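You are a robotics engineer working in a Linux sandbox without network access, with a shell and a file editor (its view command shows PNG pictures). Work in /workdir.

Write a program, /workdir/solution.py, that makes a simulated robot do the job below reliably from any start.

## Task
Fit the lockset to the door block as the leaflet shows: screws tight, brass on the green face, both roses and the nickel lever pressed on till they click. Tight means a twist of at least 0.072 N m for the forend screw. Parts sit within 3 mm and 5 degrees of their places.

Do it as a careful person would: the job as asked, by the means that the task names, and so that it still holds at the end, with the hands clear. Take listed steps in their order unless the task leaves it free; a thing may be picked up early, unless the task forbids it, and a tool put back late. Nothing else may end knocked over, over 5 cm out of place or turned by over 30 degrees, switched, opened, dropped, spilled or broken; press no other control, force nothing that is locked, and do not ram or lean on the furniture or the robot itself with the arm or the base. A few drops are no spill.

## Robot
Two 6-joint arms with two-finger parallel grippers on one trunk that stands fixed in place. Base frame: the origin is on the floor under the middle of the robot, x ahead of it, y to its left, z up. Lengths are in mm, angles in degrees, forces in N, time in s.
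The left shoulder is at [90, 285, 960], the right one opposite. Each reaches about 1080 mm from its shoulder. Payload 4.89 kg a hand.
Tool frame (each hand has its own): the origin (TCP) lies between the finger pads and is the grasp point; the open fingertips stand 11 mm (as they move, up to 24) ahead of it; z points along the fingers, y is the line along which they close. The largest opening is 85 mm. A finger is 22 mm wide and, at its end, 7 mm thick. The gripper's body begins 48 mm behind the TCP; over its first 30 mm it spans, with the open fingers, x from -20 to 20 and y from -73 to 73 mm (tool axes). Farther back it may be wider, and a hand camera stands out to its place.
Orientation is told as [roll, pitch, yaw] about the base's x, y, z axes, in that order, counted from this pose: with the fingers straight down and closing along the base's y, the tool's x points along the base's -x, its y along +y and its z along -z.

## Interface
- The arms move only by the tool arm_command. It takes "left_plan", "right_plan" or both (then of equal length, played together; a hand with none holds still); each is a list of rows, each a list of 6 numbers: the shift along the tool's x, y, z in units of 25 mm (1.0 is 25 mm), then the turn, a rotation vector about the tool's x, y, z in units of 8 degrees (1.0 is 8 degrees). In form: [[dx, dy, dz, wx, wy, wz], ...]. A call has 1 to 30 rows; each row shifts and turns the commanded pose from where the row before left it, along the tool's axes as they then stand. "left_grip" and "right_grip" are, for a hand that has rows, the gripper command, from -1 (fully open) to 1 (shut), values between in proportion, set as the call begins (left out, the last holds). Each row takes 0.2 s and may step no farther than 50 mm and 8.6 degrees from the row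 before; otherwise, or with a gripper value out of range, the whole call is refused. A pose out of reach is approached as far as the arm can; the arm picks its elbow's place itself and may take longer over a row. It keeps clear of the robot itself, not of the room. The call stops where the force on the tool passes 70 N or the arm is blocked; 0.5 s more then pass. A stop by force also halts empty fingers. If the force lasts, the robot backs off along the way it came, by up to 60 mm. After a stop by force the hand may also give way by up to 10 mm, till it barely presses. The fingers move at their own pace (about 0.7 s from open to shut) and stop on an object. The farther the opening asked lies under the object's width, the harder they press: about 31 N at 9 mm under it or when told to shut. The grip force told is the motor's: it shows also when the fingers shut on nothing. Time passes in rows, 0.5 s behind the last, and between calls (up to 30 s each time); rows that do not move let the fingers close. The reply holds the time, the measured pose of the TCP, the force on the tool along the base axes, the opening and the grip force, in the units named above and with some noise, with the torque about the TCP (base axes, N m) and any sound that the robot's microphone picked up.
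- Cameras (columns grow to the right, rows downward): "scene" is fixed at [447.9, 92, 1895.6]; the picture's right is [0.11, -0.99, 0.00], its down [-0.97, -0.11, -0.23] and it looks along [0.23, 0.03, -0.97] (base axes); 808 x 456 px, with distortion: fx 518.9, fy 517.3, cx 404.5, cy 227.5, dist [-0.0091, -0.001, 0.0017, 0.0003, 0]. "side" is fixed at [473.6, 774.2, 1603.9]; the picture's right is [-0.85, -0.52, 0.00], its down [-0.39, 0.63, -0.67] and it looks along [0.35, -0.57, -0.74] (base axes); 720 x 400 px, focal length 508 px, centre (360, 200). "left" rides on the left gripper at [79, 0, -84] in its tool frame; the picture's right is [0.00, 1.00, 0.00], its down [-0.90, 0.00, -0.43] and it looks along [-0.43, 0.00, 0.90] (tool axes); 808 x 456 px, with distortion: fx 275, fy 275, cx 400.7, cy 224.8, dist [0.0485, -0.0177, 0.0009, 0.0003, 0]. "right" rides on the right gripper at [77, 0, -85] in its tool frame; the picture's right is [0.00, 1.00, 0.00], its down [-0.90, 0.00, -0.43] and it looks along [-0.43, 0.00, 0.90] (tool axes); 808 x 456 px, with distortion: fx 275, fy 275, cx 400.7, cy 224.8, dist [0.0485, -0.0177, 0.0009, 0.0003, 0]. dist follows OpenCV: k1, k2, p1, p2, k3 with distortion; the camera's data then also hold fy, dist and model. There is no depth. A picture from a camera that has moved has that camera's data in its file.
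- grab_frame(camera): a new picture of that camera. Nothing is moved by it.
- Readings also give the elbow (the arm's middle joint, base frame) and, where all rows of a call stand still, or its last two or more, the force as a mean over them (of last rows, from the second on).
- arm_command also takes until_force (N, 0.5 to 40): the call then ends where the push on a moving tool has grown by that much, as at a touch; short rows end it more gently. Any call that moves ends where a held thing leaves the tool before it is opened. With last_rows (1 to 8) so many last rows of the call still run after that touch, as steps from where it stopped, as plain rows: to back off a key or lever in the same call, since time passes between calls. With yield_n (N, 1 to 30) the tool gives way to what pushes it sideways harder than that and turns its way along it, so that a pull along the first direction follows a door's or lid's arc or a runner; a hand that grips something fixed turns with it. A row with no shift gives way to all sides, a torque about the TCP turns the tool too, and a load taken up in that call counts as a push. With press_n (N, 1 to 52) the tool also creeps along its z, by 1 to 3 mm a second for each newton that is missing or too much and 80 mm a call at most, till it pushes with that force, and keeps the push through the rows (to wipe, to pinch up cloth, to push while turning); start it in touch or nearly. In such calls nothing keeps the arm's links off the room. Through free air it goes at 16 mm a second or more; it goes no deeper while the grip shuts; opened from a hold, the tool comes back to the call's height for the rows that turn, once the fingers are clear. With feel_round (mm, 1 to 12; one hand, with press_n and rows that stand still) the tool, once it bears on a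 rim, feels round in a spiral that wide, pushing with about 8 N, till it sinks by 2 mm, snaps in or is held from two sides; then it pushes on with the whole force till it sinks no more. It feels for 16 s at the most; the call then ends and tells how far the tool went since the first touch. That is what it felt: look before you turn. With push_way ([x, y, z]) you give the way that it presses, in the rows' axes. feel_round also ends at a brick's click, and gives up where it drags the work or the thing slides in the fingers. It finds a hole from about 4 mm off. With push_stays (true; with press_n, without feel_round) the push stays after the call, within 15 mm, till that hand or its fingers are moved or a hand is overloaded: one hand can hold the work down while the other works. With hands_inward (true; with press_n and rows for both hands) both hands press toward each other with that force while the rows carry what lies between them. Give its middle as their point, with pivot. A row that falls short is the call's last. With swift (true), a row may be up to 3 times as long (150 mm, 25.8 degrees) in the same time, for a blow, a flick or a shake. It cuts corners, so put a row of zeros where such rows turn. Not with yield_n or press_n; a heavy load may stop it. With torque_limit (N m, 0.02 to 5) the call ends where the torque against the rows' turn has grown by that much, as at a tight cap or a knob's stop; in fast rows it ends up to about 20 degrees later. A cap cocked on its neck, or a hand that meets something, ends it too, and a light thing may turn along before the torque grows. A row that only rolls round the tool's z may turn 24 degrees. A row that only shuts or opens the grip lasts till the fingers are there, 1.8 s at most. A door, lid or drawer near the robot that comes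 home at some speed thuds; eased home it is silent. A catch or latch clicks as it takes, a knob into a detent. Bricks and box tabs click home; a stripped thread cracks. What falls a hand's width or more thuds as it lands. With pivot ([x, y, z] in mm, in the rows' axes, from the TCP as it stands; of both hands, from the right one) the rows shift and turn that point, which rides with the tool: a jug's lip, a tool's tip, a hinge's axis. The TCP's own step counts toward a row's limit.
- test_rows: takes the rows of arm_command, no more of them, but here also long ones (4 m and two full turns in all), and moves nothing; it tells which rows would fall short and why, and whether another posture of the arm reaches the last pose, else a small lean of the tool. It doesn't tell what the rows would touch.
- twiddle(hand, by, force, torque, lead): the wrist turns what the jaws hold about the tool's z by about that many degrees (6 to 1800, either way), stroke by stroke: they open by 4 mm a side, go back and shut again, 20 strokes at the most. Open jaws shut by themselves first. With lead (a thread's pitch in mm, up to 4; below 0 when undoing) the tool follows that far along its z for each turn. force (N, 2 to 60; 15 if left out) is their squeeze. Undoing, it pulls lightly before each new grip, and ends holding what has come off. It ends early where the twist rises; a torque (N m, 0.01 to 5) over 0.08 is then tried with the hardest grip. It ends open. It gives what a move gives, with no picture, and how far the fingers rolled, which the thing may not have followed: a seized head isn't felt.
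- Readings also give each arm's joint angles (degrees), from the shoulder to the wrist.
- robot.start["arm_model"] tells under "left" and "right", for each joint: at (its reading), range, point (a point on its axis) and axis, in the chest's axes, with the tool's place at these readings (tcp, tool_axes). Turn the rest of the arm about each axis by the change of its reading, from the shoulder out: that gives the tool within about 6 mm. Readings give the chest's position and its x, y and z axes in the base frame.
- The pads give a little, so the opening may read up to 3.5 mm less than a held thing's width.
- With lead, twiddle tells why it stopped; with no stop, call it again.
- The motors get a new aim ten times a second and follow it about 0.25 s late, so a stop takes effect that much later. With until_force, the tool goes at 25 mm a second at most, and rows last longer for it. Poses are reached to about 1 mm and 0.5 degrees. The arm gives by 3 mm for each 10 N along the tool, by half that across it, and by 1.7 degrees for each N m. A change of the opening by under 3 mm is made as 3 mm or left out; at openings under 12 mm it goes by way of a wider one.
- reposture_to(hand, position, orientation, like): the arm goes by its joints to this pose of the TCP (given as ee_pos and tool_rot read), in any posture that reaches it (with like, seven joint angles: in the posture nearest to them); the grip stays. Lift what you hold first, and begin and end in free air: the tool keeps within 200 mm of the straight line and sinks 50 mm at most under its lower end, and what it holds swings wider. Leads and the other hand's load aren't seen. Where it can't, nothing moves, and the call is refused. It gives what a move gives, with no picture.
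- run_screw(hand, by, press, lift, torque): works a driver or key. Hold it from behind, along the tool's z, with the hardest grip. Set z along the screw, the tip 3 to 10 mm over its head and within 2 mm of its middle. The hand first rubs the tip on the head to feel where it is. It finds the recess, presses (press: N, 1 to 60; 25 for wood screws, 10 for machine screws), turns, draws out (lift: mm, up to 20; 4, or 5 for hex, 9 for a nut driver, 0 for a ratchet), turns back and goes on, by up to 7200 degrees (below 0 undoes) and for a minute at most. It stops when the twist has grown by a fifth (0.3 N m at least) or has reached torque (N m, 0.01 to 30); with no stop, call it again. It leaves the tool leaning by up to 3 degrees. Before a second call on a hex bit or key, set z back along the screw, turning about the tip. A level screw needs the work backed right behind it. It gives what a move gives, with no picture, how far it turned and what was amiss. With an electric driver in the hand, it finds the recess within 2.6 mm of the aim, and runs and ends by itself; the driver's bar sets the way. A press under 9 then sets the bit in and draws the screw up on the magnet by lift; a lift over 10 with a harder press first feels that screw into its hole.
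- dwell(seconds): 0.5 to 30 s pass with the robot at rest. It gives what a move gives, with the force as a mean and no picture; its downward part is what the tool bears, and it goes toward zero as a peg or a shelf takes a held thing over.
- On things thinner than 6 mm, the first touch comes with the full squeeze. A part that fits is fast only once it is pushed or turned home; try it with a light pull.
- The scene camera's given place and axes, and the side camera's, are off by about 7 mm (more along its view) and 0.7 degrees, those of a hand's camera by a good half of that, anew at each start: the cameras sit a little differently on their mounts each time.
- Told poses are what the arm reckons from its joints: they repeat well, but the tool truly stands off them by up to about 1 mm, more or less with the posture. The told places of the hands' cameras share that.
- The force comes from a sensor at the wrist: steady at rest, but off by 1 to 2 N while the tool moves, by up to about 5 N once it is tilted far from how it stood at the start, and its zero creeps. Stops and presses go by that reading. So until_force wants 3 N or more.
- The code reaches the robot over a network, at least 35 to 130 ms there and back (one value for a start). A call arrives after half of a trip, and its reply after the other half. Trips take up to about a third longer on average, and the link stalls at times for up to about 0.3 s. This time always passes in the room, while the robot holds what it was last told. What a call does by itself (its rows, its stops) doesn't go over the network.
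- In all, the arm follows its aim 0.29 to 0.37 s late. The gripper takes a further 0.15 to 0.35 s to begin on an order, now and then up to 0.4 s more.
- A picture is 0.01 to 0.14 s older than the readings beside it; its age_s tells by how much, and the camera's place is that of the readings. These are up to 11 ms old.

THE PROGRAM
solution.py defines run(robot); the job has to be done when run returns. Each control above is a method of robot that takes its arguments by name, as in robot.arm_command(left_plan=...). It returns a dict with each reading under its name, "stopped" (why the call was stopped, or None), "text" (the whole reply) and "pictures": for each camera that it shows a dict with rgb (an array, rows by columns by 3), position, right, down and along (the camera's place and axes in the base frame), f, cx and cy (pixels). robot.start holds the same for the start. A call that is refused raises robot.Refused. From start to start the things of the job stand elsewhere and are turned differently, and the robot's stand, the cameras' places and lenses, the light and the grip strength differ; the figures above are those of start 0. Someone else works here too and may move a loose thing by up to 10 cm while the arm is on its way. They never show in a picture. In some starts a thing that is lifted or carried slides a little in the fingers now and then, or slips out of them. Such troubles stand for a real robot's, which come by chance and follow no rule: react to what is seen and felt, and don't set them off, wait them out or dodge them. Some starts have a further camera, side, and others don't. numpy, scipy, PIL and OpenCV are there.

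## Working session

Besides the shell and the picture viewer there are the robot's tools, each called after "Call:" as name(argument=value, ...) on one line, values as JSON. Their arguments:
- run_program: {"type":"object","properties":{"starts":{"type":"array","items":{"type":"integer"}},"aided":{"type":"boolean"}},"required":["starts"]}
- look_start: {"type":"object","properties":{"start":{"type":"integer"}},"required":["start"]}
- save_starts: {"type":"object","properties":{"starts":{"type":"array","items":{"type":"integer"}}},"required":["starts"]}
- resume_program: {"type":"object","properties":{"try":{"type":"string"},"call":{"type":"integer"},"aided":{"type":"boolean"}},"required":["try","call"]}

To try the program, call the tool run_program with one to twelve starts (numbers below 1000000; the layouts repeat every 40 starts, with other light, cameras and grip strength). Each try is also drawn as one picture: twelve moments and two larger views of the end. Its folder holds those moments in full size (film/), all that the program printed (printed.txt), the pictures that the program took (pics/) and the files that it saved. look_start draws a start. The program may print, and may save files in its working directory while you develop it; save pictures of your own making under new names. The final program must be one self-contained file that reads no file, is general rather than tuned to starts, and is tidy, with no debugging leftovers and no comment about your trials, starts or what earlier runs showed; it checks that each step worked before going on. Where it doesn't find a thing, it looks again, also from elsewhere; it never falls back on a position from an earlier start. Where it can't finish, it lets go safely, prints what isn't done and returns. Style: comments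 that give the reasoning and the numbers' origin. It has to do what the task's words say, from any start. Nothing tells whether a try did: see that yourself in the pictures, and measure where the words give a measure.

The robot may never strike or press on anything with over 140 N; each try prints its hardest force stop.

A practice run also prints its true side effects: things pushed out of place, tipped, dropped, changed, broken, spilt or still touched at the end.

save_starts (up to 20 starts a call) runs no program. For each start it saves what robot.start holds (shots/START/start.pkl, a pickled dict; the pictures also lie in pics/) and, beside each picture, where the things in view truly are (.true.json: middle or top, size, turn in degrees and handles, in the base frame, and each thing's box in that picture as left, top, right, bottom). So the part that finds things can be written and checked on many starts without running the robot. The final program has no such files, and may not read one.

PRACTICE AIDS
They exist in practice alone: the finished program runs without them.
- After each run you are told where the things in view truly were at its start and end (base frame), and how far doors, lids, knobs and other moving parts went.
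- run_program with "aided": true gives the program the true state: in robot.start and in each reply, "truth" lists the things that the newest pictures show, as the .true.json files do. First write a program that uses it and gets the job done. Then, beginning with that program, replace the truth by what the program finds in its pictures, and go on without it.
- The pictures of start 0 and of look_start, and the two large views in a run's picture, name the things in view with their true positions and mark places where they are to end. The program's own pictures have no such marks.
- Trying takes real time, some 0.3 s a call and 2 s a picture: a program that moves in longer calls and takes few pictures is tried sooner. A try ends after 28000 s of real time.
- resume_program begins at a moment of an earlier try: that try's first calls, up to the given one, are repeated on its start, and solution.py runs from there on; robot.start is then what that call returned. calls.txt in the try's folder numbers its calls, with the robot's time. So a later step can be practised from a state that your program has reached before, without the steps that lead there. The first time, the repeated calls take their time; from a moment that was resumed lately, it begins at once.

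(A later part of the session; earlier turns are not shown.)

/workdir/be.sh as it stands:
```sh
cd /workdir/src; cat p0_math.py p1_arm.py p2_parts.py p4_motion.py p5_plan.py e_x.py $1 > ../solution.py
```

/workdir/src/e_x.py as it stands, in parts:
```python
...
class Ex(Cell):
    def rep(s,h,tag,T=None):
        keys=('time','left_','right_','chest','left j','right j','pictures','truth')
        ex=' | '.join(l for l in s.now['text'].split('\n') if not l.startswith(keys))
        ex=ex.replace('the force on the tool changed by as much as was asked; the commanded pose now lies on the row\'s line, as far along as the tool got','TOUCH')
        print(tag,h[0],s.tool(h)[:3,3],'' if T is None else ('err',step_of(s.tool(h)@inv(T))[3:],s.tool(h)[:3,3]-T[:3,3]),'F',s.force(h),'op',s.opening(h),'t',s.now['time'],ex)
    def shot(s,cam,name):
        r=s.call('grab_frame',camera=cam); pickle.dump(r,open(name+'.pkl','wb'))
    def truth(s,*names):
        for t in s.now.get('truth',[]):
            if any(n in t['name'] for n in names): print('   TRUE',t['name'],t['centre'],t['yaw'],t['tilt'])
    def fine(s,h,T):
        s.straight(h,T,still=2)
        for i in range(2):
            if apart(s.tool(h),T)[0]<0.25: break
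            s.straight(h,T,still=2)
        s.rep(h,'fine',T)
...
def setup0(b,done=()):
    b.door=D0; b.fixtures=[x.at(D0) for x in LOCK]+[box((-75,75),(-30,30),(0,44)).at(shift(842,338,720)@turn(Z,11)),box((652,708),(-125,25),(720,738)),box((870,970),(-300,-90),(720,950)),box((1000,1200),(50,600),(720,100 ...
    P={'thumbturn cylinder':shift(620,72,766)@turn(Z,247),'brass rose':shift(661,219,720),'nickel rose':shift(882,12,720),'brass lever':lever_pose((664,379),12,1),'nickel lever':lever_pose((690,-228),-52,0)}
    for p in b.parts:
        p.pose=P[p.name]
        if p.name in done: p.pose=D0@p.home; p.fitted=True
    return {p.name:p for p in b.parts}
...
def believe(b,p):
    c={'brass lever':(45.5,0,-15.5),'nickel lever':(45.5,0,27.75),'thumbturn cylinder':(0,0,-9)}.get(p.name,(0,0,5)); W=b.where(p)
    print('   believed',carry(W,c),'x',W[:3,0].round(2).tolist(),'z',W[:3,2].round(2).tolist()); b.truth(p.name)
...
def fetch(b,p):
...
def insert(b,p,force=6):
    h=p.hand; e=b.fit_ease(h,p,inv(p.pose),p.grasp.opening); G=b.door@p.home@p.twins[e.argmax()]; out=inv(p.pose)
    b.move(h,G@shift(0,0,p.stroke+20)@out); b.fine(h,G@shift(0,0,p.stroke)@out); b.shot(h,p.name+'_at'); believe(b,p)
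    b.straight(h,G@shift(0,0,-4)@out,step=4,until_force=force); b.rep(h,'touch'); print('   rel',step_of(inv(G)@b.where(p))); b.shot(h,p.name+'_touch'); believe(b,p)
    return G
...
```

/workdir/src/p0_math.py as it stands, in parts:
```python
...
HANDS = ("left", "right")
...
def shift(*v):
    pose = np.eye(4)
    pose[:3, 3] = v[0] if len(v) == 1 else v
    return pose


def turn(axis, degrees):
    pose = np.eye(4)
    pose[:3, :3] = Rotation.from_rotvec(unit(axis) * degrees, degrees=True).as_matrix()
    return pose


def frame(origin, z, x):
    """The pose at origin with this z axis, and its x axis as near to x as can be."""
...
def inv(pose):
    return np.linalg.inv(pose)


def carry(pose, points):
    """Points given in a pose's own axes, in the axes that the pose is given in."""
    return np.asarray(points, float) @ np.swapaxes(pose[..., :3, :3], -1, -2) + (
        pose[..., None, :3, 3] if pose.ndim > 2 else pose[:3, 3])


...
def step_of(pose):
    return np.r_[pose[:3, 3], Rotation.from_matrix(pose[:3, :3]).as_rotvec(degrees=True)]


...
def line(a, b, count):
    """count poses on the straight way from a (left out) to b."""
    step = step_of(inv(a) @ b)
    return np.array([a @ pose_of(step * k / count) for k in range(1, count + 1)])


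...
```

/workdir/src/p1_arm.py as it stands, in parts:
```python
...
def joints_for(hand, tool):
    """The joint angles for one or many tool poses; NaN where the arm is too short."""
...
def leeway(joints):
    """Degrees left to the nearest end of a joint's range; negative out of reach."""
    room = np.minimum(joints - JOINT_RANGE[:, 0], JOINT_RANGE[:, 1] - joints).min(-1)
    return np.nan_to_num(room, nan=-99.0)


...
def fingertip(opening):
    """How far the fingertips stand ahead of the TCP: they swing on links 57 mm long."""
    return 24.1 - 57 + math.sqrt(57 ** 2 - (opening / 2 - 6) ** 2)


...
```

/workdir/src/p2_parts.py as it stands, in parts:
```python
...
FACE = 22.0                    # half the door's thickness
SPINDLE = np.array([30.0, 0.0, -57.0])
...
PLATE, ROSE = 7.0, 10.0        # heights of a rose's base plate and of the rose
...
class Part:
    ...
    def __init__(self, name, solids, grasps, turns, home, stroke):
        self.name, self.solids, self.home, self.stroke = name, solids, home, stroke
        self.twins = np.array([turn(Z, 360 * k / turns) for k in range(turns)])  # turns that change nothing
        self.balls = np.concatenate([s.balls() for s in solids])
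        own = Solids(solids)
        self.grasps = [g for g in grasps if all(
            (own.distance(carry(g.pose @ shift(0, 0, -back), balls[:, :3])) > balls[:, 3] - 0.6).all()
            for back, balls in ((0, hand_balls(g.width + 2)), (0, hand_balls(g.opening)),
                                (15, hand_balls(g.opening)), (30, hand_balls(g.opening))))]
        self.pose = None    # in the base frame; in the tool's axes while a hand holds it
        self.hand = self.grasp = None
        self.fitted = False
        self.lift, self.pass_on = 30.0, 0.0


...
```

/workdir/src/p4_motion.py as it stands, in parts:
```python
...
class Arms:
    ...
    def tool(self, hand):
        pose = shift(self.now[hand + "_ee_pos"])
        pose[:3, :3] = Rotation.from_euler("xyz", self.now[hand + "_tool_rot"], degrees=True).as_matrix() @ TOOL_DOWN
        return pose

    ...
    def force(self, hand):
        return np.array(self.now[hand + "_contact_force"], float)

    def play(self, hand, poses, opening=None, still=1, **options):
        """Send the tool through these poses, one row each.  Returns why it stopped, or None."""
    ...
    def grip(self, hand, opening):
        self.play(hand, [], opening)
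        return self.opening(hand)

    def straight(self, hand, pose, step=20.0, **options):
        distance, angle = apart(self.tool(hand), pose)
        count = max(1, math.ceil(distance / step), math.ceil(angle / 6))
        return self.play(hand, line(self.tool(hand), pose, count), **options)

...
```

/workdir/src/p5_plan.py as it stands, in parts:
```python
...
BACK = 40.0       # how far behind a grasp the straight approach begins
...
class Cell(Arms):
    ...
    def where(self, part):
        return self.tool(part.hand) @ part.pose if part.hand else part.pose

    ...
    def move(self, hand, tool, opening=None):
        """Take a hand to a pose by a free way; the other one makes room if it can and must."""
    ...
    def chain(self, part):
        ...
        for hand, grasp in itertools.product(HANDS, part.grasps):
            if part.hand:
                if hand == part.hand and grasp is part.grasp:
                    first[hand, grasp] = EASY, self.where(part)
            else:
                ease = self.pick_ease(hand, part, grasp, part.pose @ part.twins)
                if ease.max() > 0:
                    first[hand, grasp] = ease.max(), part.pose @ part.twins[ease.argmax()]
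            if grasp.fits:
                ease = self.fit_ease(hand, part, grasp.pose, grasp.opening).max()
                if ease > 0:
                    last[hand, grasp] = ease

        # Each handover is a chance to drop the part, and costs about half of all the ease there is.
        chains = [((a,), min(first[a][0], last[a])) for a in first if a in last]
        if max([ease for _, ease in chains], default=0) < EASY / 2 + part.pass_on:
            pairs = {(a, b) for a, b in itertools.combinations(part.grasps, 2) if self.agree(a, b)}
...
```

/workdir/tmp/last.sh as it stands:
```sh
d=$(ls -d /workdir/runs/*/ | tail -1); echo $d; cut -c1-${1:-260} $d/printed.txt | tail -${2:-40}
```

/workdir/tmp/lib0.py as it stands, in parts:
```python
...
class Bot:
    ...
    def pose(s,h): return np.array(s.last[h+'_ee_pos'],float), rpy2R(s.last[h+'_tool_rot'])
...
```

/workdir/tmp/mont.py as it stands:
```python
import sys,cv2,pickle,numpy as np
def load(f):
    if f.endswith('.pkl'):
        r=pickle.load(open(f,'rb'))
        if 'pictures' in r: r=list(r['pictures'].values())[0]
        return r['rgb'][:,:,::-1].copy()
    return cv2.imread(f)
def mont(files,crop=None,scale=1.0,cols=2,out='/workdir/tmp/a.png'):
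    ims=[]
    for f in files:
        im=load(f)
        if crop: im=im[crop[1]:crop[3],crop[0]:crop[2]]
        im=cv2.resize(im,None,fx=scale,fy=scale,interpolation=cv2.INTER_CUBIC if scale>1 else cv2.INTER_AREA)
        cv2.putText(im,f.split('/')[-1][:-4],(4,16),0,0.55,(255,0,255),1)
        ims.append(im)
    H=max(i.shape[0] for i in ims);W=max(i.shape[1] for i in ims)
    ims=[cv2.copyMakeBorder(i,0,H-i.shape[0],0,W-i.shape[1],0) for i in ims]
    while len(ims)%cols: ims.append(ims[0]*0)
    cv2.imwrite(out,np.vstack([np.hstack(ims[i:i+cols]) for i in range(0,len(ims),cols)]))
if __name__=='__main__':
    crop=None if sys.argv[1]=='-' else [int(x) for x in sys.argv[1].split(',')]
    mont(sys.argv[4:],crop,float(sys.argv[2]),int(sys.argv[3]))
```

Call:
resume_program(try="018_start0", call=106, aided=true)

```text
start 0: the program crashed; ended at 436 s after 73 calls; force stops 0; side effects: lk lever out is still touched; picture: runs/019_start0/film.png
truly, at the start (base frame, mm): mortise lock middle [842.0, 338.0, 780.0], turned -79.0 degrees; brass lever middle [664.0, 379.0, 729.0], turned 12.0 degrees; thumbturn cylinder middle [620.0, 72.0, 757.0], turned 157.0 degrees; forend screw middle [749.0, -122.0, 723.0], turned -146.0 degrees; forend screw middle [746.0, 236.0, 723.0], turned 109.0 degrees; brass rose middle [661.0, 219.0, 725.0], turned -175.0 degrees; nickel rose middle [882.0, 12.0, 725.0], turned 80.0 degrees; nickel lever middle [690.0, -228.0, 729.0], turned -52.0 degrees; drilled block middle [680.0, -50.0, 729.0], turned -90.0 degrees; electric cross screwdriver middle [918.0, -172.0, 879.0], turned -69.0 degrees
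truly, at the end (base frame, mm): mortise lock middle [770.0, 130.0, 869.0], turned -90.0 degrees; brass lever middle [674.0, -40.0, 852.0], turned -98.0 degrees; forend screw middle [838.0, 130.0, 892.0], turned 89.0 degrees; forend screw middle [746.0, 236.0, 723.0], turned 109.0 degrees; brass rose middle [800.0, 157.0, 843.0], turned 0.0 degrees; nickel rose middle [800.0, 103.0, 843.0], turned 0.0 degrees; nickel lever middle [690.0, -228.0, 729.0], turned -52.0 degrees; drilled block middle [680.0, -50.0, 729.0], turned -90.0 degrees; electric cross screwdriver middle [918.0, -172.0, 879.0], turned -69.0 degrees; way bar (green end pushed in: it drives in; red: o middle [914.0, -174.0, 828.0], slid to 5.0 (shut -5.0, open 5.0); electric cross screwdriver shaft middle [919.0, -172.0, 775.0], turned to -0.0 degrees (shut 0.0, open 360.0); cross screwdriver middle [949.0, -250.0, 821.0], turned -69.0 degrees; tool block middle [934.0, -211.0, 755.0], turned -69.0 degrees
truly, parts that move: way bar (green end pushed in: it drives in; red: o slides from -5 (shut) to 5 (open) mm: 5 at the start, 5 to 5 on the way, 5 at the end; electric cross screwdriver shaft turns from 0 (shut) to 360 (open) degrees: -0 at the start, -0 to -0 on the way, -0 at the end
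-0. , -0.1]), array([ 0.6, -0. ,  0.5])) F [ 0.2  0.2 -1.3] op 29.6 t 388.6 
grip l [612.3 406.1 745.9]  F [ 0.1  0.3 -1.2] op 18.7 t 390.0 
lift l [611.5 406.9 785.1]  F [ 0.1  0.1 -3. ] op 18.7 t 391.9 
   believed [663.7 379.9 768.5] x [0.98, 0.21, -0.0] z [-0.21, 0.98, -0.0]
   TRUE brass lever [664.0, 379.0, 769.0] 12.0 90
offer l [639.5  27.8 927.5]  F [ 0.4  0.2 -3. ] op 18.7 t 397.7 
   believed [582.7  16.7 907.9] x [-0.83, -0.46, 0.33] z [0.56, -0.57, 0.61]
   TRUE brass lever [583.0, 16.0, 908.0] -151.0 128
fine r [630.3 -23.6 952.6] ('err', array([-0.3, -0.2,  0.1]), array([ 0.2,  0.7, -0.4])) F [1.1 3.  2.1] op 31.2 t 408.9 
grip r [630.4 -23.6 952.7]  F [1.  3.  2.4] op 18.7 t 410.4 
giver l [639.5  27.8 927.4]  F [ 0.1 -0.1 -3.2] op 18.7 t 410.4 
off l [636.4  55.5 955.6]  F [ 0.2 -0.2 -1.1] op 29.9 t 413.0 
got r [630.3 -23.5 952.1]  F [1.5 2.9 2.2] op 18.7 t 413.0 taken
   believed [582.6  16.7 907.3] x [-0.83, -0.46, 0.33] z [0.56, -0.56, 0.61]
   TRUE brass lever [583.0, 16.0, 907.0] -151.0 127
offer r [651.1 -78.6 916. ]  F [ 1.2  1.1 -2.5] op 18.7 t 416.7 
   believed [674.5 -39.9 853.9] x [-0.11, -0.77, -0.62] z [-0.31, -0.57, 0.76]
   TRUE brass lever [674.0, -40.0, 853.0] -98.0 139
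fine l [663.3 -28.5 930. ] ('err', array([-0.1,  0.4, -0. ]), array([-0.2,  0. , -0.8])) F [-0.3 -0.1 -0.5] op 35.1 t 427.9 
grip l [663.4 -28.5 930. ]  F [ 0.2  0.1 -0.8] op 18.7 t 429.4 
giver r [651.  -78.5 915.9]  F [ 0.8  1.4 -2.5] op 18.7 t 429.4 
off r [ 638.1 -101.8  946.2]  F [ 1.1  1.  -2.6] op 30.7 t 432.0 
got l [663.4 -28.7 929.5]  F [-0.2  0.  -0.7] op 18.7 t 432.0 taken
   believed [674.5 -39.9 853.4] x [-0.12, -0.77, -0.63] z [-0.31, -0.57, 0.76]
   TRUE brass lever [674.0, -40.0, 852.0] -98.0 139
Traceback (most recent call last):
  File "solution.py", line 775, in run
    p=P['brass lever']; fetch(b,p); G=insert(b,p)
                                      ~~~~~~^^^^^
  File "solution.py", line 764, in insert
    b.move(h,G@shift(0,0,p.stroke+20)@out); b.fine(h,G@shift(0,0,p.stroke)@out); b.shot(h,p.name+'_at'); believe(b,p)
    ~~~~~~^^^^^^^^^^^^^^^^^^^^^^^^^^^^^^^^
  File "solution.py", line 589, in move
    raise Trouble(f"there is no free way for the {hand} hand")
<run_path>.Trouble: there is no free way for the left hand
```

```bash
cd /workdir && sh tmp/last.sh 200 70 | head -36; python - <<'EOF'
import glob,os
for f in glob.glob('/workdir/runs/019_start0/* *'): os.rename(f,f.replace(' ','_'))
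EOF
python tmp/mont.py - 0.9 2 runs/019_start0/brass_lever_{up,see0,got0,see1,got1}.pkl runs/019_start0/brass_rose_done.pkl; tail -3 runs/019_start0/calls.txt
```

```text
/workdir/runs/019_start0/
fine r [743.   22.2 851.6] ('err', array([-0.1,  0.4,  0. ]), array([-0.3,  0.1, -0.2])) F [ 2.2  2.5 -1.9] op 28.1 t 341.0 
   believed [742.6  67.7 842.8] x [1.0, 0.0, -0.01] z [0.0, -1.0, 0.0]
   TRUE thumbturn cylinder [743.0, 66.0, 842.0] 40.0 90
touch r [742.8  73.3 851.6]  F [ 1.8  1.2 -2. ] op 28.1 t 344.9 stopped in row 15 (right hand): TOUCH
   rel [-0.6 -0.1 -1.2  0.1  0.1  0. ]
   believed [742.4 118.8 842.9] x [1.0, 0.0, 0.0] z [0.0, -1.0, -0.0]
   TRUE thumbturn cylinder [743.0, 117.0, 842.0] -175.0 90
released r [742.7  42.5 877.9]  F [ 1.8  3.5 -0.3] op 39.3 t 347.6 
   TRUE thumbturn cylinder [743.0, 117.0, 842.0] -90.0 90
worth 21.125
   left [[0.0, 0.0, 7.0], [0.0, 1.0, 0.0], [-0.0, -0.0, -1.0], -35.0] [661. 219. 720.] [  -4.8   44.4   91.5  114.1   61.9 -130.3]
fine l [662.5 221.6 746.5] ('err', array([0.1, 0.4, 0. ]), array([-0.2, -0.3, -0.1])) F [-0.1  0.  -0.8] op 64.5 t 357.5 
grip l [662.5 221.6 746.7]  F [-0.1  0.1 -0.9] op 51.5 t 359.3 
lift l [662.5 221.6 786.7]  F [-0.5 -0.2 -1.9] op 51.5 t 361.2 
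   believed [660.8 219.1 765. ] x [-0.5, -0.87, -0.0] z [0.0, -0.0, 1.0]
   TRUE brass rose [661.0, 219.0, 765.0] -175.0 0
fine l [800.3 190.6 845.7] ('err', array([-0.2,  0.2,  0.1]), array([-0. ,  0.3, -0.3])) F [ 0.2  0.  -1. ] op 51.5 t 372.1 
   believed [800.5 168.9 842.8] x [-0.0, -0.0, -1.0] z [-0.0, 1.0, -0.0]
   TRUE brass rose [800.0, 168.0, 843.0] 0.0 90
touch l [800.2 181.1 845.7]  F [-0.6  0.8 -1.8] op 51.5 t 373.8 stopped in row 5 (left hand): TOUCH
   rel [ 0.3  0.1  1.8 -0.   0.1 -0.2]
   believed [800.4 159.4 842.7] x [0.0, -0.0, -1.0] z [-0.0, 1.0, -0.0]
   TRUE brass rose [800.0, 159.0, 843.0] 0.0 90
push l [800.  175.9 845.3]  F [-4.1 27.2 -2. ] op 51.5 t 376.6 heard: snap
   rel [ 0.8  0.4 -3.4  0.3 -0.2 -0.4]
released l [799.8 197.5 869.1]  F [ 0.   0.1 -0.8] op 64.7 t 380.0 
   TRUE brass rose [800.0, 157.0, 843.0] 0.0 90
worth 4.0
   left [[0.0, 0.0, 22.0], [-1.0, -0.0, -0.0], [0.0, 1.0, 0.0], 0.0] [616.3 384.7 729.4] [-12.6  32.3 115.6 147.9  90.   89.4]
   right [[40.0, 0.0, 46.0], [-0.0, -1.0, -0.0], [-0.0, -0.0, -1.0], 0.0] [627.9  28.7 901.4] [  9.9  41.9  65.6  70.8  49.2 -23.9]
   left [[0.0, 0.0, 40.0], [-0.0, -1.0, -0.0], [1.0, 0.0, 0.0], 0.0] [674.9 -13.6 894.2] [ 11.2  36.1  89.5 129.4  38.6  81.4]
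fine l [612.3 406.2 745.9] ('err', array([-0.2, -0. , -0.1]), array([ 0.6, -0. ,  0.5])) F [ 0.2  0.2 -1.3] op 29.6 t 388.6 
grip l [612.3 406.1 745.9]  F [ 0.1  0.3 -1.2] op 18.7 t 390.0 
lift l [611.5 406.9 785.1]  F [ 0.1  0.1 -3. ] op 18.7 t 391.9 
   believed [663.7 379.9 768.5] x [0.98, 0.21, -0.0] z [-0.21, 0.98, -0.0]
177 432.0 s arm_command
178 432.1 s grab_frame
179 435.8 s arm_command
```

View /workdir/tmp/a.png

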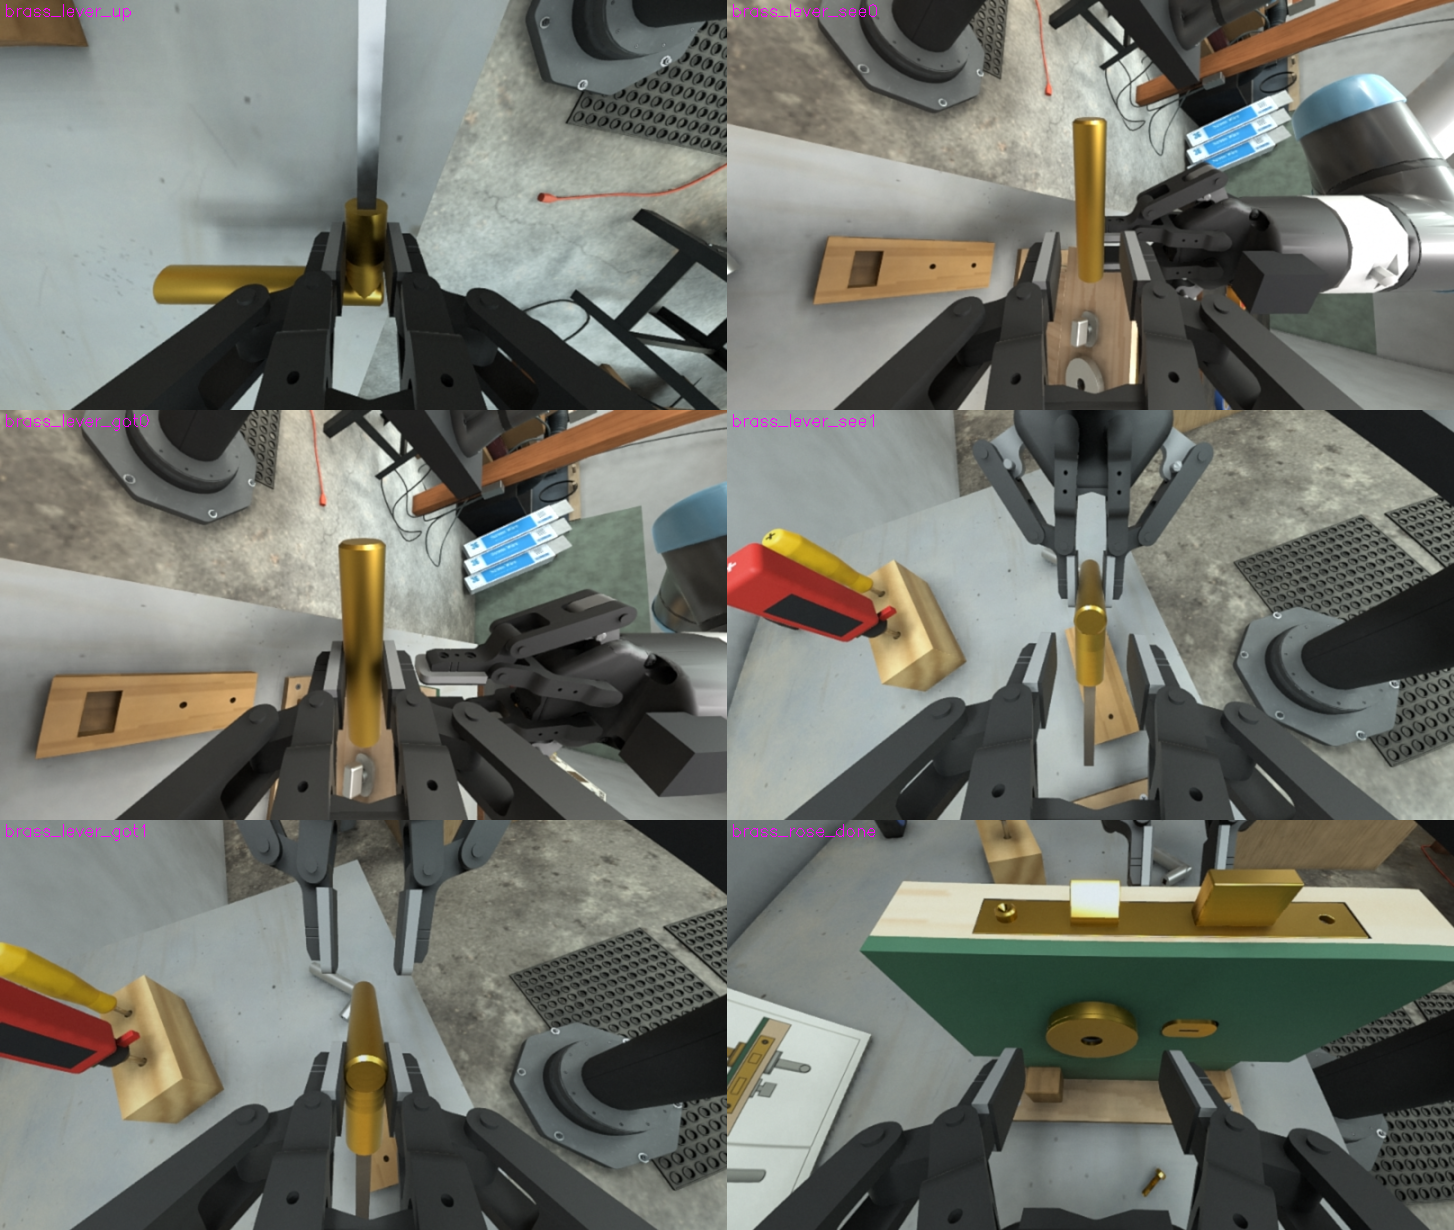

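```bash
cd /workdir && cat > src/e_3.py <<'EOF'
def run(robot):
    b=Ex(robot); P=setup0(b,['nickel rose','brass rose','thumbturn cylinder']); b.door=shift(770.5,130.6,900)
    p=P['brass lever']; p.grasp=[g for g in p.grasps if g.fits and g.tag[1][1]<0 and g.tag[2][0]==1][0]; p.pose=inv(p.grasp.pose); h=p.hand='left'
    G=b.door@p.home; out=inv(p.pose)
    for roll in (50,-50): print(roll,joints_for(h,G@shift(0,0,111)@turn(Z,roll)@out))
    roll=50 if (G@turn(Z,50))[0,0]>0 else -50
    at=lambda o,r=0: G@shift(0,0,o)@turn(Z,r)@out
    def rel(t): b.rep(h,t); print('   rel',step_of(inv(G)@b.where(p))); believe(b,p)
    b.move(h,at(111,roll)); b.fine(h,at(91,roll)); b.shot(h,'at'); believe(b,p)
    b.straight(h,at(67,roll),step=4,until_force=5); rel('in1')
    b.play(h,[at(67,r) for r in np.linspace(roll,0,9)[1:]],still=2); b.fine(h,at(67)); rel('rolled'); b.shot(h,'rolled')
    b.straight(h,at(-4),step=4,until_force=6); rel('in2'); b.shot(h,'in2')
    if step_of(inv(G)@b.where(p))[2]>3:
        b.play(h,[],still=10,press_n=12,feel_round=3,push_way=list(-p.pose[:3,2])); rel('feel')
        b.straight(h,shift(-G[:3,2]*70)@b.tool(h),step=4,until_force=10); rel('in3')
EOF
sh be.sh e_3.py; sed -i "s/p.name+'_/p.name.replace(' ','_')+'_/g" src/e_x.py; sh be.sh e_3.py
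```

```text
(no output)
```

Call:
resume_program(try="019_start0", call=179, aided=true)

```text
start 0: the program ran to its end; ended at 462 s after 14 calls; force stops 0; side effects: lk lever out is still touched; picture: runs/020_start0/film.png
truly, at the start (base frame, mm): mortise lock middle [842.0, 338.0, 780.0], turned -79.0 degrees; brass lever middle [664.0, 379.0, 729.0], turned 12.0 degrees; thumbturn cylinder middle [620.0, 72.0, 757.0], turned 157.0 degrees; forend screw middle [749.0, -122.0, 723.0], turned -146.0 degrees; forend screw middle [746.0, 236.0, 723.0], turned 109.0 degrees; brass rose middle [661.0, 219.0, 725.0], turned -175.0 degrees; nickel rose middle [882.0, 12.0, 725.0], turned 80.0 degrees; nickel lever middle [690.0, -228.0, 729.0], turned -52.0 degrees; drilled block middle [680.0, -50.0, 729.0], turned -90.0 degrees; electric cross screwdriver middle [918.0, -172.0, 879.0], turned -69.0 degrees
truly, at the end (base frame, mm): mortise lock middle [770.0, 130.0, 869.0], turned -90.0 degrees; brass lever middle [801.0, 147.0, 798.0], turned 55.0 degrees; thumbturn cylinder middle [743.0, 117.0, 842.0], turned -90.0 degrees; forend screw middle [838.0, 130.0, 892.0], turned 89.0 degrees; forend screw middle [746.0, 236.0, 723.0], turned 109.0 degrees; brass rose middle [800.0, 157.0, 843.0], turned 0.0 degrees; nickel rose middle [800.0, 103.0, 843.0], turned 0.0 degrees; nickel lever middle [690.0, -228.0, 729.0], turned -52.0 degrees; slotted block middle [842.0, 338.0, 742.0], turned -79.0 degrees; drilled block middle [680.0, -50.0, 729.0], turned -90.0 degrees; leaflet middle [1122.0, 318.0, 853.0], turned -87.0 degrees; way bar (green end pushed in: it drives in; red: o middle [914.0, -174.0, 828.0], slid to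 5.0 (shut -5.0, open 5.0); electric cross screwdriver middle [918.0, -172.0, 879.0], turned -69.0 degrees; tool block middle [934.0, -211.0, 755.0], turned -69.0 degrees
truly, parts that move: way bar (green end pushed in: it drives in; red: o slides from -5 (shut) to 5 (open) mm: 5 at the start, 5 to 5 on the way, 5 at the end
50 [ -1.7   nan   nan   nan  91.3 -91.1]
-50 [ -2.9  42.7 108.5 201.2  87.8 -91.9]
fine l [793.7 293.4 849.8] ('err', array([ 0. ,  0.5, -0.4]), array([ 0.9, -0.2,  0.4])) F [ 0.4  0.8 -3.2] op 18.7 t 448.0 
   believed [835.5 237.6 813.8] x [0.76, -0.01, -0.65] z [0.01, 1.0, 0.0]
   TRUE brass lever [836.0, 236.0, 814.0] -1.0 90
in1 l [792.4 269.6 849.7]  F [ 0.2  0.8 -3.6] op 18.7 t 450.2 
   rel [ -0.5   0.3  67.   -0.2   0.2 -50.3]
   believed [835.2 214.  814.5] x [0.77, -0.0, -0.64] z [-0.0, 1.0, -0.01]
   TRUE brass lever [835.0, 213.0, 814.0] -1.0 90
fine l [800.5 269.6 852.8] ('err', array([-0.1, -0.1, -0.1]), array([ 0. ,  0. , -0.2])) F [-1.3  0.1 -4.4] op 18.7 t 456.8 
rolled l [800.5 269.6 852.8]  F [-1.3  0.1 -4.4] op 18.7 t 456.8 
   rel [ 0.1  0.1 67.   0.1  0.1 -0.1]
   believed [800.5 214.  797.4] x [0.0, -0.0, -1.0] z [0.0, 1.0, -0.0]
   TRUE brass lever [801.0, 213.0, 798.0] -93.0 89
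in2 l [801.1 203.2 853.3]  F [-1.1  1.3 -3.1] op 18.7 t 461.4 stopped in row 19 (left hand): TOUCH
   rel [-0.4 -0.6  0.6 -0.   0.2 -0.1]
   believed [801.2 147.5 798. ] x [0.0, -0.0, -1.0] z [-0.0, 1.0, -0.0]
   TRUE brass lever [801.0, 147.0, 798.0] 75.0 90
```

```bash
cd /workdir && cat > src/e_4.py <<'EOF'
def run(robot):
    b=Ex(robot); P=setup0(b,['nickel rose','brass rose','thumbturn cylinder','brass lever']); b.door=shift(770.5,130.6,900)
    h='left'; b.straight(h,shift(0,-8,0)@b.tool(h),step=2,until_force=15); b.rep(h,'push'); b.truth('brass lever'); b.grip(h,35); b.straight(h,b.tool(h)@shift(0,0,-BACK)); b.shot(h,'bl_done'); b.truth('brass lever')
    p=P['nickel lever']; fetch(b,p); G=insert(b,p); h=p.hand
    for k in range(14):
        b.play(h,line(b.tool(h),shift(0,1.5,0)@b.tool(h),2),still=2); b.rep(h,'push'); print('   rel',step_of(inv(G)@b.where(p)))
        if k%3==2: b.shot('scene','s%d'%k); b.truth('lever')
EOF
sh be.sh e_4.py; tail -1 runs/020_start0/calls.txt
```

```text
193 461.6 s grab_frame
```

Call:
resume_program(try="020_start0", call=193, aided=true)

```text
start 0: the program ran to its end; ended at 549 s after 53 calls; force stops 0; side effects: lk lever in is still touched; picture: runs/021_start0/film.png
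truly, at the start (base frame, mm): mortise lock middle [842.0, 338.0, 780.0], turned -79.0 degrees; brass lever middle [664.0, 379.0, 729.0], turned 12.0 degrees; thumbturn cylinder middle [620.0, 72.0, 757.0], turned 157.0 degrees; forend screw middle [749.0, -122.0, 723.0], turned -146.0 degrees; forend screw middle [746.0, 236.0, 723.0], turned 109.0 degrees; brass rose middle [661.0, 219.0, 725.0], turned -175.0 degrees; nickel rose middle [882.0, 12.0, 725.0], turned 80.0 degrees; nickel lever middle [690.0, -228.0, 729.0], turned -52.0 degrees; drilled block middle [680.0, -50.0, 729.0], turned -90.0 degrees; electric cross screwdriver middle [918.0, -172.0, 879.0], turned -69.0 degrees
truly, at the end (base frame, mm): mortise lock middle [770.0, 130.0, 869.0], turned -90.0 degrees; thumbturn cylinder middle [743.0, 117.0, 842.0], turned -90.0 degrees; forend screw middle [746.0, 236.0, 723.0], turned 109.0 degrees; brass rose middle [800.0, 157.0, 843.0], turned 0.0 degrees; nickel rose middle [800.0, 103.0, 843.0], turned 0.0 degrees; nickel lever middle [801.0, 70.0, 798.0], turned 21.0 degrees; drilled block middle [680.0, -50.0, 729.0], turned -90.0 degrees; way bar (green end pushed in: it drives in; red: o middle [914.0, -174.0, 828.0], slid to 5.0 (shut -5.0, open 5.0); electric cross screwdriver middle [918.0, -172.0, 879.0], turned -69.0 degrees; slotted block middle [842.0, 338.0, 742.0], turned -79.0 degrees; tool block middle [934.0, -211.0, 755.0], turned -69.0 degrees; cross screwdriver middle [949.0, -250.0, 821.0], turned -69.0 degrees; leaflet middle [1122.0, 318.0, 853.0], turned -87.0 degrees
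truly, parts that move: way bar (green end pushed in: it drives in; red: o slides from -5 (shut) to 5 (open) mm: 5 at the start, 5 to 5 on the way, 5 at the end; electric cross screwdriver shaft turns from 0 (shut) to 360 (open) degrees: -0 at the start, -0 to -0 on the way, -0 at the end
08.4 
off r [620.   21.4 975.2]  F [-1.3 -0.9  0.5] op 30.7 t 511.2 
got l [561.    8.9 930.6]  F [ 0.8  0.8 -1. ] op 18.7 t 511.2 taken
   believed [615.3  19.4 916.3] x [0.98, -0.01, -0.18] z [0.06, -0.94, 0.34]
   TRUE nickel lever [616.0, 19.0, 916.0] 0.0 70
fine l [800.8  32.6 853.5] ('err', array([0.4, 0. , 0.3]), array([0.2, 0.4, 0.1])) F [-0.5  0.2 -2.4] op 18.7 t 525.2 
   believed [800.6  44.6 797.7] x [-0.0, 0.01, -1.0] z [0.0, -1.0, -0.01]
   TRUE nickel lever [801.0, 44.0, 797.0] 107.0 90
touch l [800.7  58.8 854.5]  F [ 0.1 -1.4 -1.5] op 18.7 t 527.8 stopped in row 9 (left hand): TOUCH
   rel [-1.   0.3  0.4  0.2 -0.1 -0. ]
   believed [800.6  70.3 798.6] x [-0.0, -0.0, -1.0] z [-0.0, -1.0, 0.0]
   TRUE nickel lever [801.0, 70.0, 798.0] 130.0 90
push l [800.6  58.9 854.7]  F [ 1.  -3.4 -2.7] op 18.7 t 529.4 
   rel [-1.1  0.2  0.4  0.3 -0.2 -0. ]
push l [800.7  58.9 854.7]  F [ 0.  -8.5 -1.3] op 18.7 t 530.9 
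   rel [-1.1  0.3  0.4  0.2 -0.3 -0. ]
push l [800.6  58.9 854.7]  F [  0.4 -11.1  -1.7] op 18.7 t 532.4 
   rel [-1.1  0.2  0.4  0.2 -0.3 -0. ]
   TRUE brass lever [800.0, 161.0, 797.0] -91.0 88
   TRUE nickel lever [801.0, 70.0, 798.0] -113.0 90
push l [800.6  59.  854.7]  F [  1.5 -13.5  -1.6] op 18.7 t 534.0 
   rel [-0.9  0.3  0.3  0.3 -0.5  0.1]
push l [800.5  59.1 854.4]  F [  3.  -18.7  -2. ] op 18.7 t 535.5 
   rel [-0.4  0.2  0.3  0.3 -0.8  0.2]
push l [800.5  59.2 854.5]  F [  3.9 -21.7  -3.8] op 18.7 t 537.0 
   rel [-0.5  0.2  0.2  0.4 -0.9  0.2]
   TRUE nickel lever [801.0, 70.0, 798.0] 5.0 90
push l [800.4  59.3 854.4]  F [  3.7 -23.6  -2.6] op 18.7 t 538.6 
   rel [-0.2  0.2  0.1  0.4 -1.1  0.3]
push l [800.3  59.4 854.4]  F [  5.3 -28.6  -5.3] op 18.7 t 540.1 
   rel [-0.   0.1  0.1  0.4 -1.4  0.3]
push l [800.4  59.8 854.5]  F [  3.6 -30.1  -4.7] op 18.7 t 541.6 
   rel [-0.1  0.1 -0.3  0.3 -1.5  0.2]
   TRUE nickel lever [801.0, 70.0, 798.0] 24.0 90
push l [800.5  63.3 854.5]  F [  1.9 -25.1  -4.1] op 18.7 t 543.2 
   rel [-0.1  0.2 -3.8  0.3 -1.4  0.2]
push l [800.6  63.4 854.5]  F [  1.7 -28.3  -2.8] op 18.7 t 544.7 
   rel [-0.1  0.3 -3.9  0.3 -1.4  0.2]
push l [800.7  65.9 854.8]  F [  4.1 -26.7  -2.8] op 18.5 t 546.2 
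   rel [-0.6  0.4 -6.5  0.3 -1.2  0.3]
   TRUE nickel lever [801.0, 70.0, 798.0] 49.0 90
push l [800.8  66.7 854.8]  F [  5.3 -28.7  -3.1] op 18.5 t 547.9 
   rel [-0.6  0.5 -7.3  0.3 -1.2  0.3]
push l [800.9  68.6 855. ]  F [  4.8 -26.5  -2.8] op 18.7 t 549.4 
   rel [-0.8  0.6 -9.2  0.3 -1.2  0.3]
```

```bash
cd /workdir && tail -22 runs/021_start0/calls.txt | head -6
cat > src/e_5.py <<'EOF'
def pusher(b,h,side):
    S=b.door@frame(SPINDLE+side*(FACE+ROSE+55.5)*Y,side*Y,Z)
    R=S@frame((0,0,0),-Z,-X)@turn(Y,45)
    if R[2,2]>0: R=S@frame((0,0,0),-Z,-X)@turn(Y,-45)
    for flip in (0,180):
        T=R@turn(Z,flip); c=carry(T,[[11,0,fingertip(0)],[-11,0,fingertip(0)]]); k=(c@S[:3,2]).argmin(); T=shift(S[:3,3]-c[k])@T
        print(joints_for(h,T))
        if leeway(joints_for(h,T))>10: return T,S[:3,2]
def run(robot):
    b=Ex(robot); P=setup0(b,['nickel rose','brass rose','thumbturn cylinder','brass lever','nickel lever']); b.door=shift(770.5,130.6,900)
    h='left'; b.grip(h,35); b.straight(h,b.tool(h)@shift(0,0,-BACK)); b.shot(h,'rel'); b.truth('lever'); b.straight(h,shift(0,0,80)@b.tool(h))
    TL,nl=pusher(b,'left',1); TR,nr=pusher(b,'right',-1)
    b.move('left',shift(nl*35)@TL,0); b.move('right',shift(nr*20)@TR,0); b.shot('right','r0'); b.truth('lever')
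    b.straight('right',shift(-nr*10)@TR,step=3,until_force=3); b.rep('right','touch',TR); b.shot('left','l0'); b.truth('lever')
    b.straight('left',shift(-nl*10)@TL,step=3,until_force=3); b.rep('left','touch',TL); b.shot('left','l1'); b.truth('lever')
    for k in range(14):
        for h,n in (('left',nl),('right',nr)):
            b.play(h,line(b.tool(h),shift(-n*2)@b.tool(h),2),still=2); b.rep(h,'push',TL if h=='left' else TR)
        b.truth('lever')
        if max(np.linalg.norm(b.force(h)) for h in HANDS)>42: break
    b.shot('right','r2'); b.truth('lever')
EOF
sh be.sh e_5.py
```

```text
225 525.2 s arm_command
226 525.3 s grab_frame
227 527.8 s arm_command
228 527.9 s grab_frame
229 529.4 s arm_command
230 530.9 s arm_command
```

Call:
resume_program(try="021_start0", call=228, aided=true)

```text
start 0: the program ran to its end; ended at 592 s after 40 calls; force stops 0; side effects: lk lever out is still touched; picture: runs/022_start0/film.png
truly, at the start (base frame, mm): mortise lock middle [842.0, 338.0, 780.0], turned -79.0 degrees; brass lever middle [664.0, 379.0, 729.0], turned 12.0 degrees; thumbturn cylinder middle [620.0, 72.0, 757.0], turned 157.0 degrees; forend screw middle [749.0, -122.0, 723.0], turned -146.0 degrees; forend screw middle [746.0, 236.0, 723.0], turned 109.0 degrees; brass rose middle [661.0, 219.0, 725.0], turned -175.0 degrees; nickel rose middle [882.0, 12.0, 725.0], turned 80.0 degrees; nickel lever middle [690.0, -228.0, 729.0], turned -52.0 degrees; drilled block middle [680.0, -50.0, 729.0], turned -90.0 degrees; electric cross screwdriver middle [918.0, -172.0, 879.0], turned -69.0 degrees
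truly, at the end (base frame, mm): mortise lock middle [770.0, 130.0, 869.0], turned -90.0 degrees; brass lever middle [800.0, 146.0, 797.0], turned -95.0 degrees; thumbturn cylinder middle [743.0, 117.0, 842.0], turned -90.0 degrees; forend screw middle [746.0, 236.0, 723.0], turned 109.0 degrees; brass rose middle [800.0, 157.0, 843.0], turned 0.0 degrees; nickel rose middle [800.0, 103.0, 843.0], turned 0.0 degrees; nickel lever middle [846.0, -11.0, 729.0], turned 90.0 degrees; slotted block middle [842.0, 338.0, 742.0], turned -79.0 degrees; drilled block middle [680.0, -50.0, 729.0], turned -90.0 degrees; electric cross screwdriver middle [918.0, -172.0, 879.0], turned -69.0 degrees; tool block middle [934.0, -211.0, 755.0], turned -69.0 degrees; leaflet middle [1122.0, 318.0, 853.0], turned -87.0 degrees; cross screwdriver middle [949.0, -250.0, 821.0], turned -69.0 degrees
truly, parts that move: way bar (green end pushed in: it drives in; red: o slides from -5 (shut) to 5 (open) mm: 5 at the start, 5 to 5 on the way, 5 at the end
0.2, -0.2, -0.1]), array([0.4, 1.4, 1.5])) F [ 0.5  2.3 -1. ] op 0.0 t 572.9 
push r [800.   44.2 851.5] ('err', array([ 0. , -0.1, -0. ]), array([-0.5, 25.7, -0.5])) F [ 1.   2.  -1.3] op 0.0 t 574.4 
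   TRUE brass lever [800.0, 146.0, 797.0] -84.0 88
   TRUE nickel lever [846.0, -11.0, 729.0] 90.0 90
push l [801.3 242.8 853. ] ('err', array([-0.2, -0.2, -0.1]), array([0.8, 0.1, 1. ])) F [-0.4  4.2  0.5] op 0.0 t 575.9 
push r [800.1  45.4 851.4] ('err', array([ 0. , -0.1, -0. ]), array([-0.4, 26.9, -0.6])) F [ 1.4  2.  -0.9] op 0.0 t 577.4 
   TRUE brass lever [800.0, 145.0, 797.0] -89.0 88
   TRUE nickel lever [846.0, -11.0, 729.0] 90.0 90
push l [801.  242.6 853.3] ('err', array([-0. , -0.1, -0.1]), array([ 0.5, -0.1,  1.3])) F [ 0.1  9.5 -0.6] op 0.0 t 578.9 
push r [800.7  47.8 851.3] ('err', array([ 0. , -0.1, -0. ]), array([ 0.2, 29.3, -0.7])) F [ 1.7  2.1 -0.8] op 0.0 t 580.4 
   TRUE brass lever [800.0, 146.0, 797.0] -85.0 88
   TRUE nickel lever [846.0, -11.0, 729.0] 90.0 90
push l [801.2 242.5 853.4] ('err', array([-0. , -0.1, -0.1]), array([ 0.7, -0.2,  1.4])) F [-0.4 14.2  0.6] op 0.0 t 581.9 
push r [800.7  50.7 851.4] ('err', array([ 0. , -0.1, -0. ]), array([ 0.2, 32.2, -0.6])) F [ 2.   2.3 -0.7] op 0.0 t 583.4 
   TRUE brass lever [800.0, 146.0, 797.0] -88.0 88
   TRUE nickel lever [846.0, -11.0, 729.0] 90.0 90
push l [801.4 242.4 853.4] ('err', array([ 0.2, -0.1, -0.1]), array([ 0.9, -0.3,  1.4])) F [-1.9 19.2  0.7] op 0.0 t 584.9 
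push r [800.3  52.1 851.6] ('err', array([ 0. , -0.1,  0.1]), array([-0.2, 33.6, -0.4])) F [ 1.8  2.5 -0.8] op 0.0 t 586.4 
   TRUE brass lever [800.0, 146.0, 797.0] -93.0 88
   TRUE nickel lever [846.0, -11.0, 729.0] 90.0 90
push l [801.5 242.4 853.5] ('err', array([ 0.2, -0.1, -0.1]), array([ 1. , -0.3,  1.5])) F [-2.5 21.2  0.6] op 0.0 t 587.8 
push r [800.3  53.1 851.3] ('err', array([-0.2, -0.1,  0. ]), array([-0.2, 34.6, -0.7])) F [ 2.1 -1.4 -0.9] op 0.0 t 589.3 
   TRUE brass lever [800.0, 146.0, 797.0] -96.0 88
   TRUE nickel lever [846.0, -11.0, 729.0] 90.0 90
push l [801.4 242.7 853.6] ('err', array([ 0.5, -0.1,  0. ]), array([0.9, 0. , 1.6])) F [-0.8 25.9 -0.5] op 0.0 t 590.8 
push r [800.3  54.  850.3] ('err', array([-0.4, -0.1, -0.1]), array([-0.2, 35.5, -1.7])) F [ 1.9 -4.8 -0.5] op 0.0 t 592.3 
   TRUE brass lever [800.0, 146.0, 797.0] -95.0 88
   TRUE nickel lever [846.0, -11.0, 729.0] 90.0 90
   TRUE brass lever [800.0, 146.0, 797.0] -95.0 88
   TRUE nickel lever [846.0, -11.0, 729.0] 90.0 90
```

```bash
cd /workdir && sh tmp/last.sh 230 100 | head -45
```

```text
/workdir/runs/022_start0/
   TRUE brass lever [800.0, 161.0, 797.0] -90.0 88
   TRUE nickel lever [846.0, -11.0, 729.0] 90.0 90
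[  -9.9   45.6   78.1  113.9   45.9 -103.9]
[ 10.1  53.8  67.7 131.4  45.9 -75.9]
   TRUE brass lever [800.0, 161.0, 797.0] -90.0 88
   TRUE nickel lever [846.0, -11.0, 729.0] 90.0 90
touch r [800.3  28.4 851.7] ('err', array([ 0. , -0.1,  0.1]), array([-0.2,  9.9, -0.3])) F [ 1.2  1.9 -1.1] op 0.0 t 547.8 
   TRUE brass lever [800.0, 161.0, 797.0] -90.0 88
   TRUE nickel lever [846.0, -11.0, 729.0] 90.0 90
touch l [801.1 258.8 852.8] ('err', array([-0.3, -0.1, -0.2]), array([ 0.6, 16.1,  0.8])) F [-0.4  0.1 -1.1] op 0.0 t 550.4 stopped in row 9 (left hand): TOUCH
   TRUE brass lever [800.0, 160.0, 797.0] -89.0 88
   TRUE nickel lever [846.0, -11.0, 729.0] 90.0 90
push l [801.2 257.8 853. ] ('err', array([-0.2, -0.1, -0.2]), array([ 0.7, 15.1,  1. ])) F [-0.7  2.8 -1.3] op 0.0 t 552.0 
push r [800.3  30.5 851.8] ('err', array([ 0. , -0.1,  0.1]), array([-0.2, 12. , -0.2])) F [ 1.9  2.5 -1.3] op 0.0 t 553.5 
   TRUE brass lever [800.0, 160.0, 797.0] -91.0 88
   TRUE nickel lever [846.0, -11.0, 729.0] 90.0 90
push l [801.7 256.1 853.3] ('err', array([-0.2, -0.1, -0.2]), array([ 1.2, 13.4,  1.3])) F [-0.5  3.  -1.2] op 0.0 t 555.0 
push r [800.9  32.6 852. ] ('err', array([ 0. , -0.1,  0.1]), array([ 0.4, 14.1, -0. ])) F [ 1.4  1.9 -1.2] op 0.0 t 556.5 
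   TRUE brass lever [800.0, 158.0, 797.0] -90.0 88
   TRUE nickel lever [846.0, -11.0, 729.0] 90.0 90
push l [801.1 254.2 852.9] ('err', array([-0.2, -0.2, -0.2]), array([ 0.6, 11.5,  0.9])) F [-0.7  4.9 -0.1] op 0.0 t 557.9 
push r [800.6  33.8 852.2] ('err', array([ 0. , -0.1,  0.1]), array([ 0.1, 15.3,  0.2])) F [ 1.8  2.3 -1.1] op 0.0 t 559.4 
   TRUE brass lever [800.0, 156.0, 797.0] -89.0 88
   TRUE nickel lever [846.0, -11.0, 729.0] 90.0 90
push l [801.5 251.5 853.3] ('err', array([-0.3, -0.2, -0.2]), array([1. , 8.8, 1.3])) F [-0.1  3.4  0.1] op 0.0 t 560.9 
push r [800.4  35.8 852.2] ('err', array([ 0. , -0.1,  0.1]), array([-0.1, 17.3,  0.2])) F [ 1.3  2.2 -0.6] op 0.0 t 562.4 
   TRUE brass lever [800.0, 154.0, 797.0] -88.0 88
   TRUE nickel lever [846.0, -11.0, 729.0] 90.0 90
push l [801.2 249.7 853.3] ('err', array([-0.3, -0.2, -0.2]), array([0.7, 7. , 1.3])) F [ 0.8  2.7 -0.3] op 0.0 t 563.9 
push r [800.2  37.4 852.4] ('err', array([ 0. , -0.1,  0.1]), array([-0.3, 18.9,  0.4])) F [ 1.9  2.  -0.8] op 0.0 t 565.4 
   TRUE brass lever [800.0, 152.0, 797.0] -88.0 88
   TRUE nickel lever [846.0, -11.0, 729.0] 90.0 90
push l [801.2 248.4 852.8] ('err', array([-0.2, -0.1, -0.2]), array([0.7, 5.7, 0.8])) F [-0.3  3.  -0.6] op 0.0 t 566.9 
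push r [800.   39.9 852.2] ('err', array([ 0. , -0.1,  0.1]), array([-0.5, 21.4,  0.2])) F [ 1.5  2.1 -1.1] op 0.0 t 568.4 
   TRUE brass lever [800.0, 150.0, 797.0] -90.0 88
   TRUE nickel lever [846.0, -11.0, 729.0] 90.0 90
push l [801.4 245.2 853. ] ('err', array([-0.2, -0.1, -0.2]), array([0.9, 2.5, 1. ])) F [-0.8  2.3 -1.1] op 0.0 t 569.9 
push r [800.   42.  851.4] ('err', array([ 0. , -0.1, -0. ]), array([-0.5, 23.5, -0.6])) F [ 1.4  1.6 -1.1] op 0.0 t 571.4 
   TRUE brass lever [800.0, 147.0, 797.0] -90.0 88
   TRUE nickel lever [846.0, -11.0, 729.0] 90.0 90
push l [800.9 244.1 853.5] ('err', array([-0.2, -0.2, -0.1]), array([0.4, 1.4, 1.5])) F [ 0.5  2.3 -1. ] op 0.0 t 572.9 
push r [800.   44.2 851.5] ('err', array([ 0. , -0.1, -0. ]), array([-0.5, 25.7, -0.5])) F [ 1.   2.  -1.3] op 0.0 t 574.4 
   TRUE brass lever [800.0, 146.0, 797.0] -84.0 88
   TRUE nickel lever [846.0, -11.0, 729.0] 90.0 90
```

```bash
cd /workdir && sed -i 's/            if grasp.fits:/            if grasp.fits and hand in part.fitters:/' src/p5_plan.py && sed -i 's/        self.lift, self.pass_on = 30.0, 0.0/        self.lift, self.pass_on, self.fitters = 30.0, 0.0, HANDS/' src/p2_parts.py && python - <<'EOF'
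s=open('/workdir/src/e_5.py').read()
s=s[:s.index('def run')]+'''def run(robot):
    b=Ex(robot); P=setup0(b,['nickel rose','brass rose','thumbturn cylinder','brass lever']); b.door=shift(770.5,130.6,900)
    p=P['nickel lever']; p.fitters=('right',); fetch(b,p)
    TL,nl=pusher(b,'left',1); b.move('left',shift(nl*20)@TL,0)
    b.straight('left',shift(-nl*30)@TL,step=3,until_force=3); b.rep('left','touch',TL)
    b.straight('left',shift(-nl*17)@b.tool('left'),step=2,still=2); b.rep('left','preload',TL)
    G=insert(b,p,4); h='right'
    for k in range(16):
        b.play(h,line(b.tool(h),shift(0,1.5,0)@b.tool(h),2),still=2); b.rep(h,'push'); print('   rel',step_of(inv(G)@b.where(p)),b.force('left'))
        if k%4==3: b.truth('lever')
    b.shot(h,'e'); b.truth('lever')
'''
open('/workdir/src/e_5.py','w').write(s)
EOF
sh be.sh e_5.py; sed -n 192,200p runs/021_start0/calls.txt
```

```text
192 461.4 s arm_command
193 461.6 s grab_frame
194 463.3 s arm_command
195 464.6 s arm_command
196 465.8 s arm_command
197 465.9 s grab_frame
198 470.4 s arm_command
199 471.7 s arm_command
200 473.0 s arm_command
```

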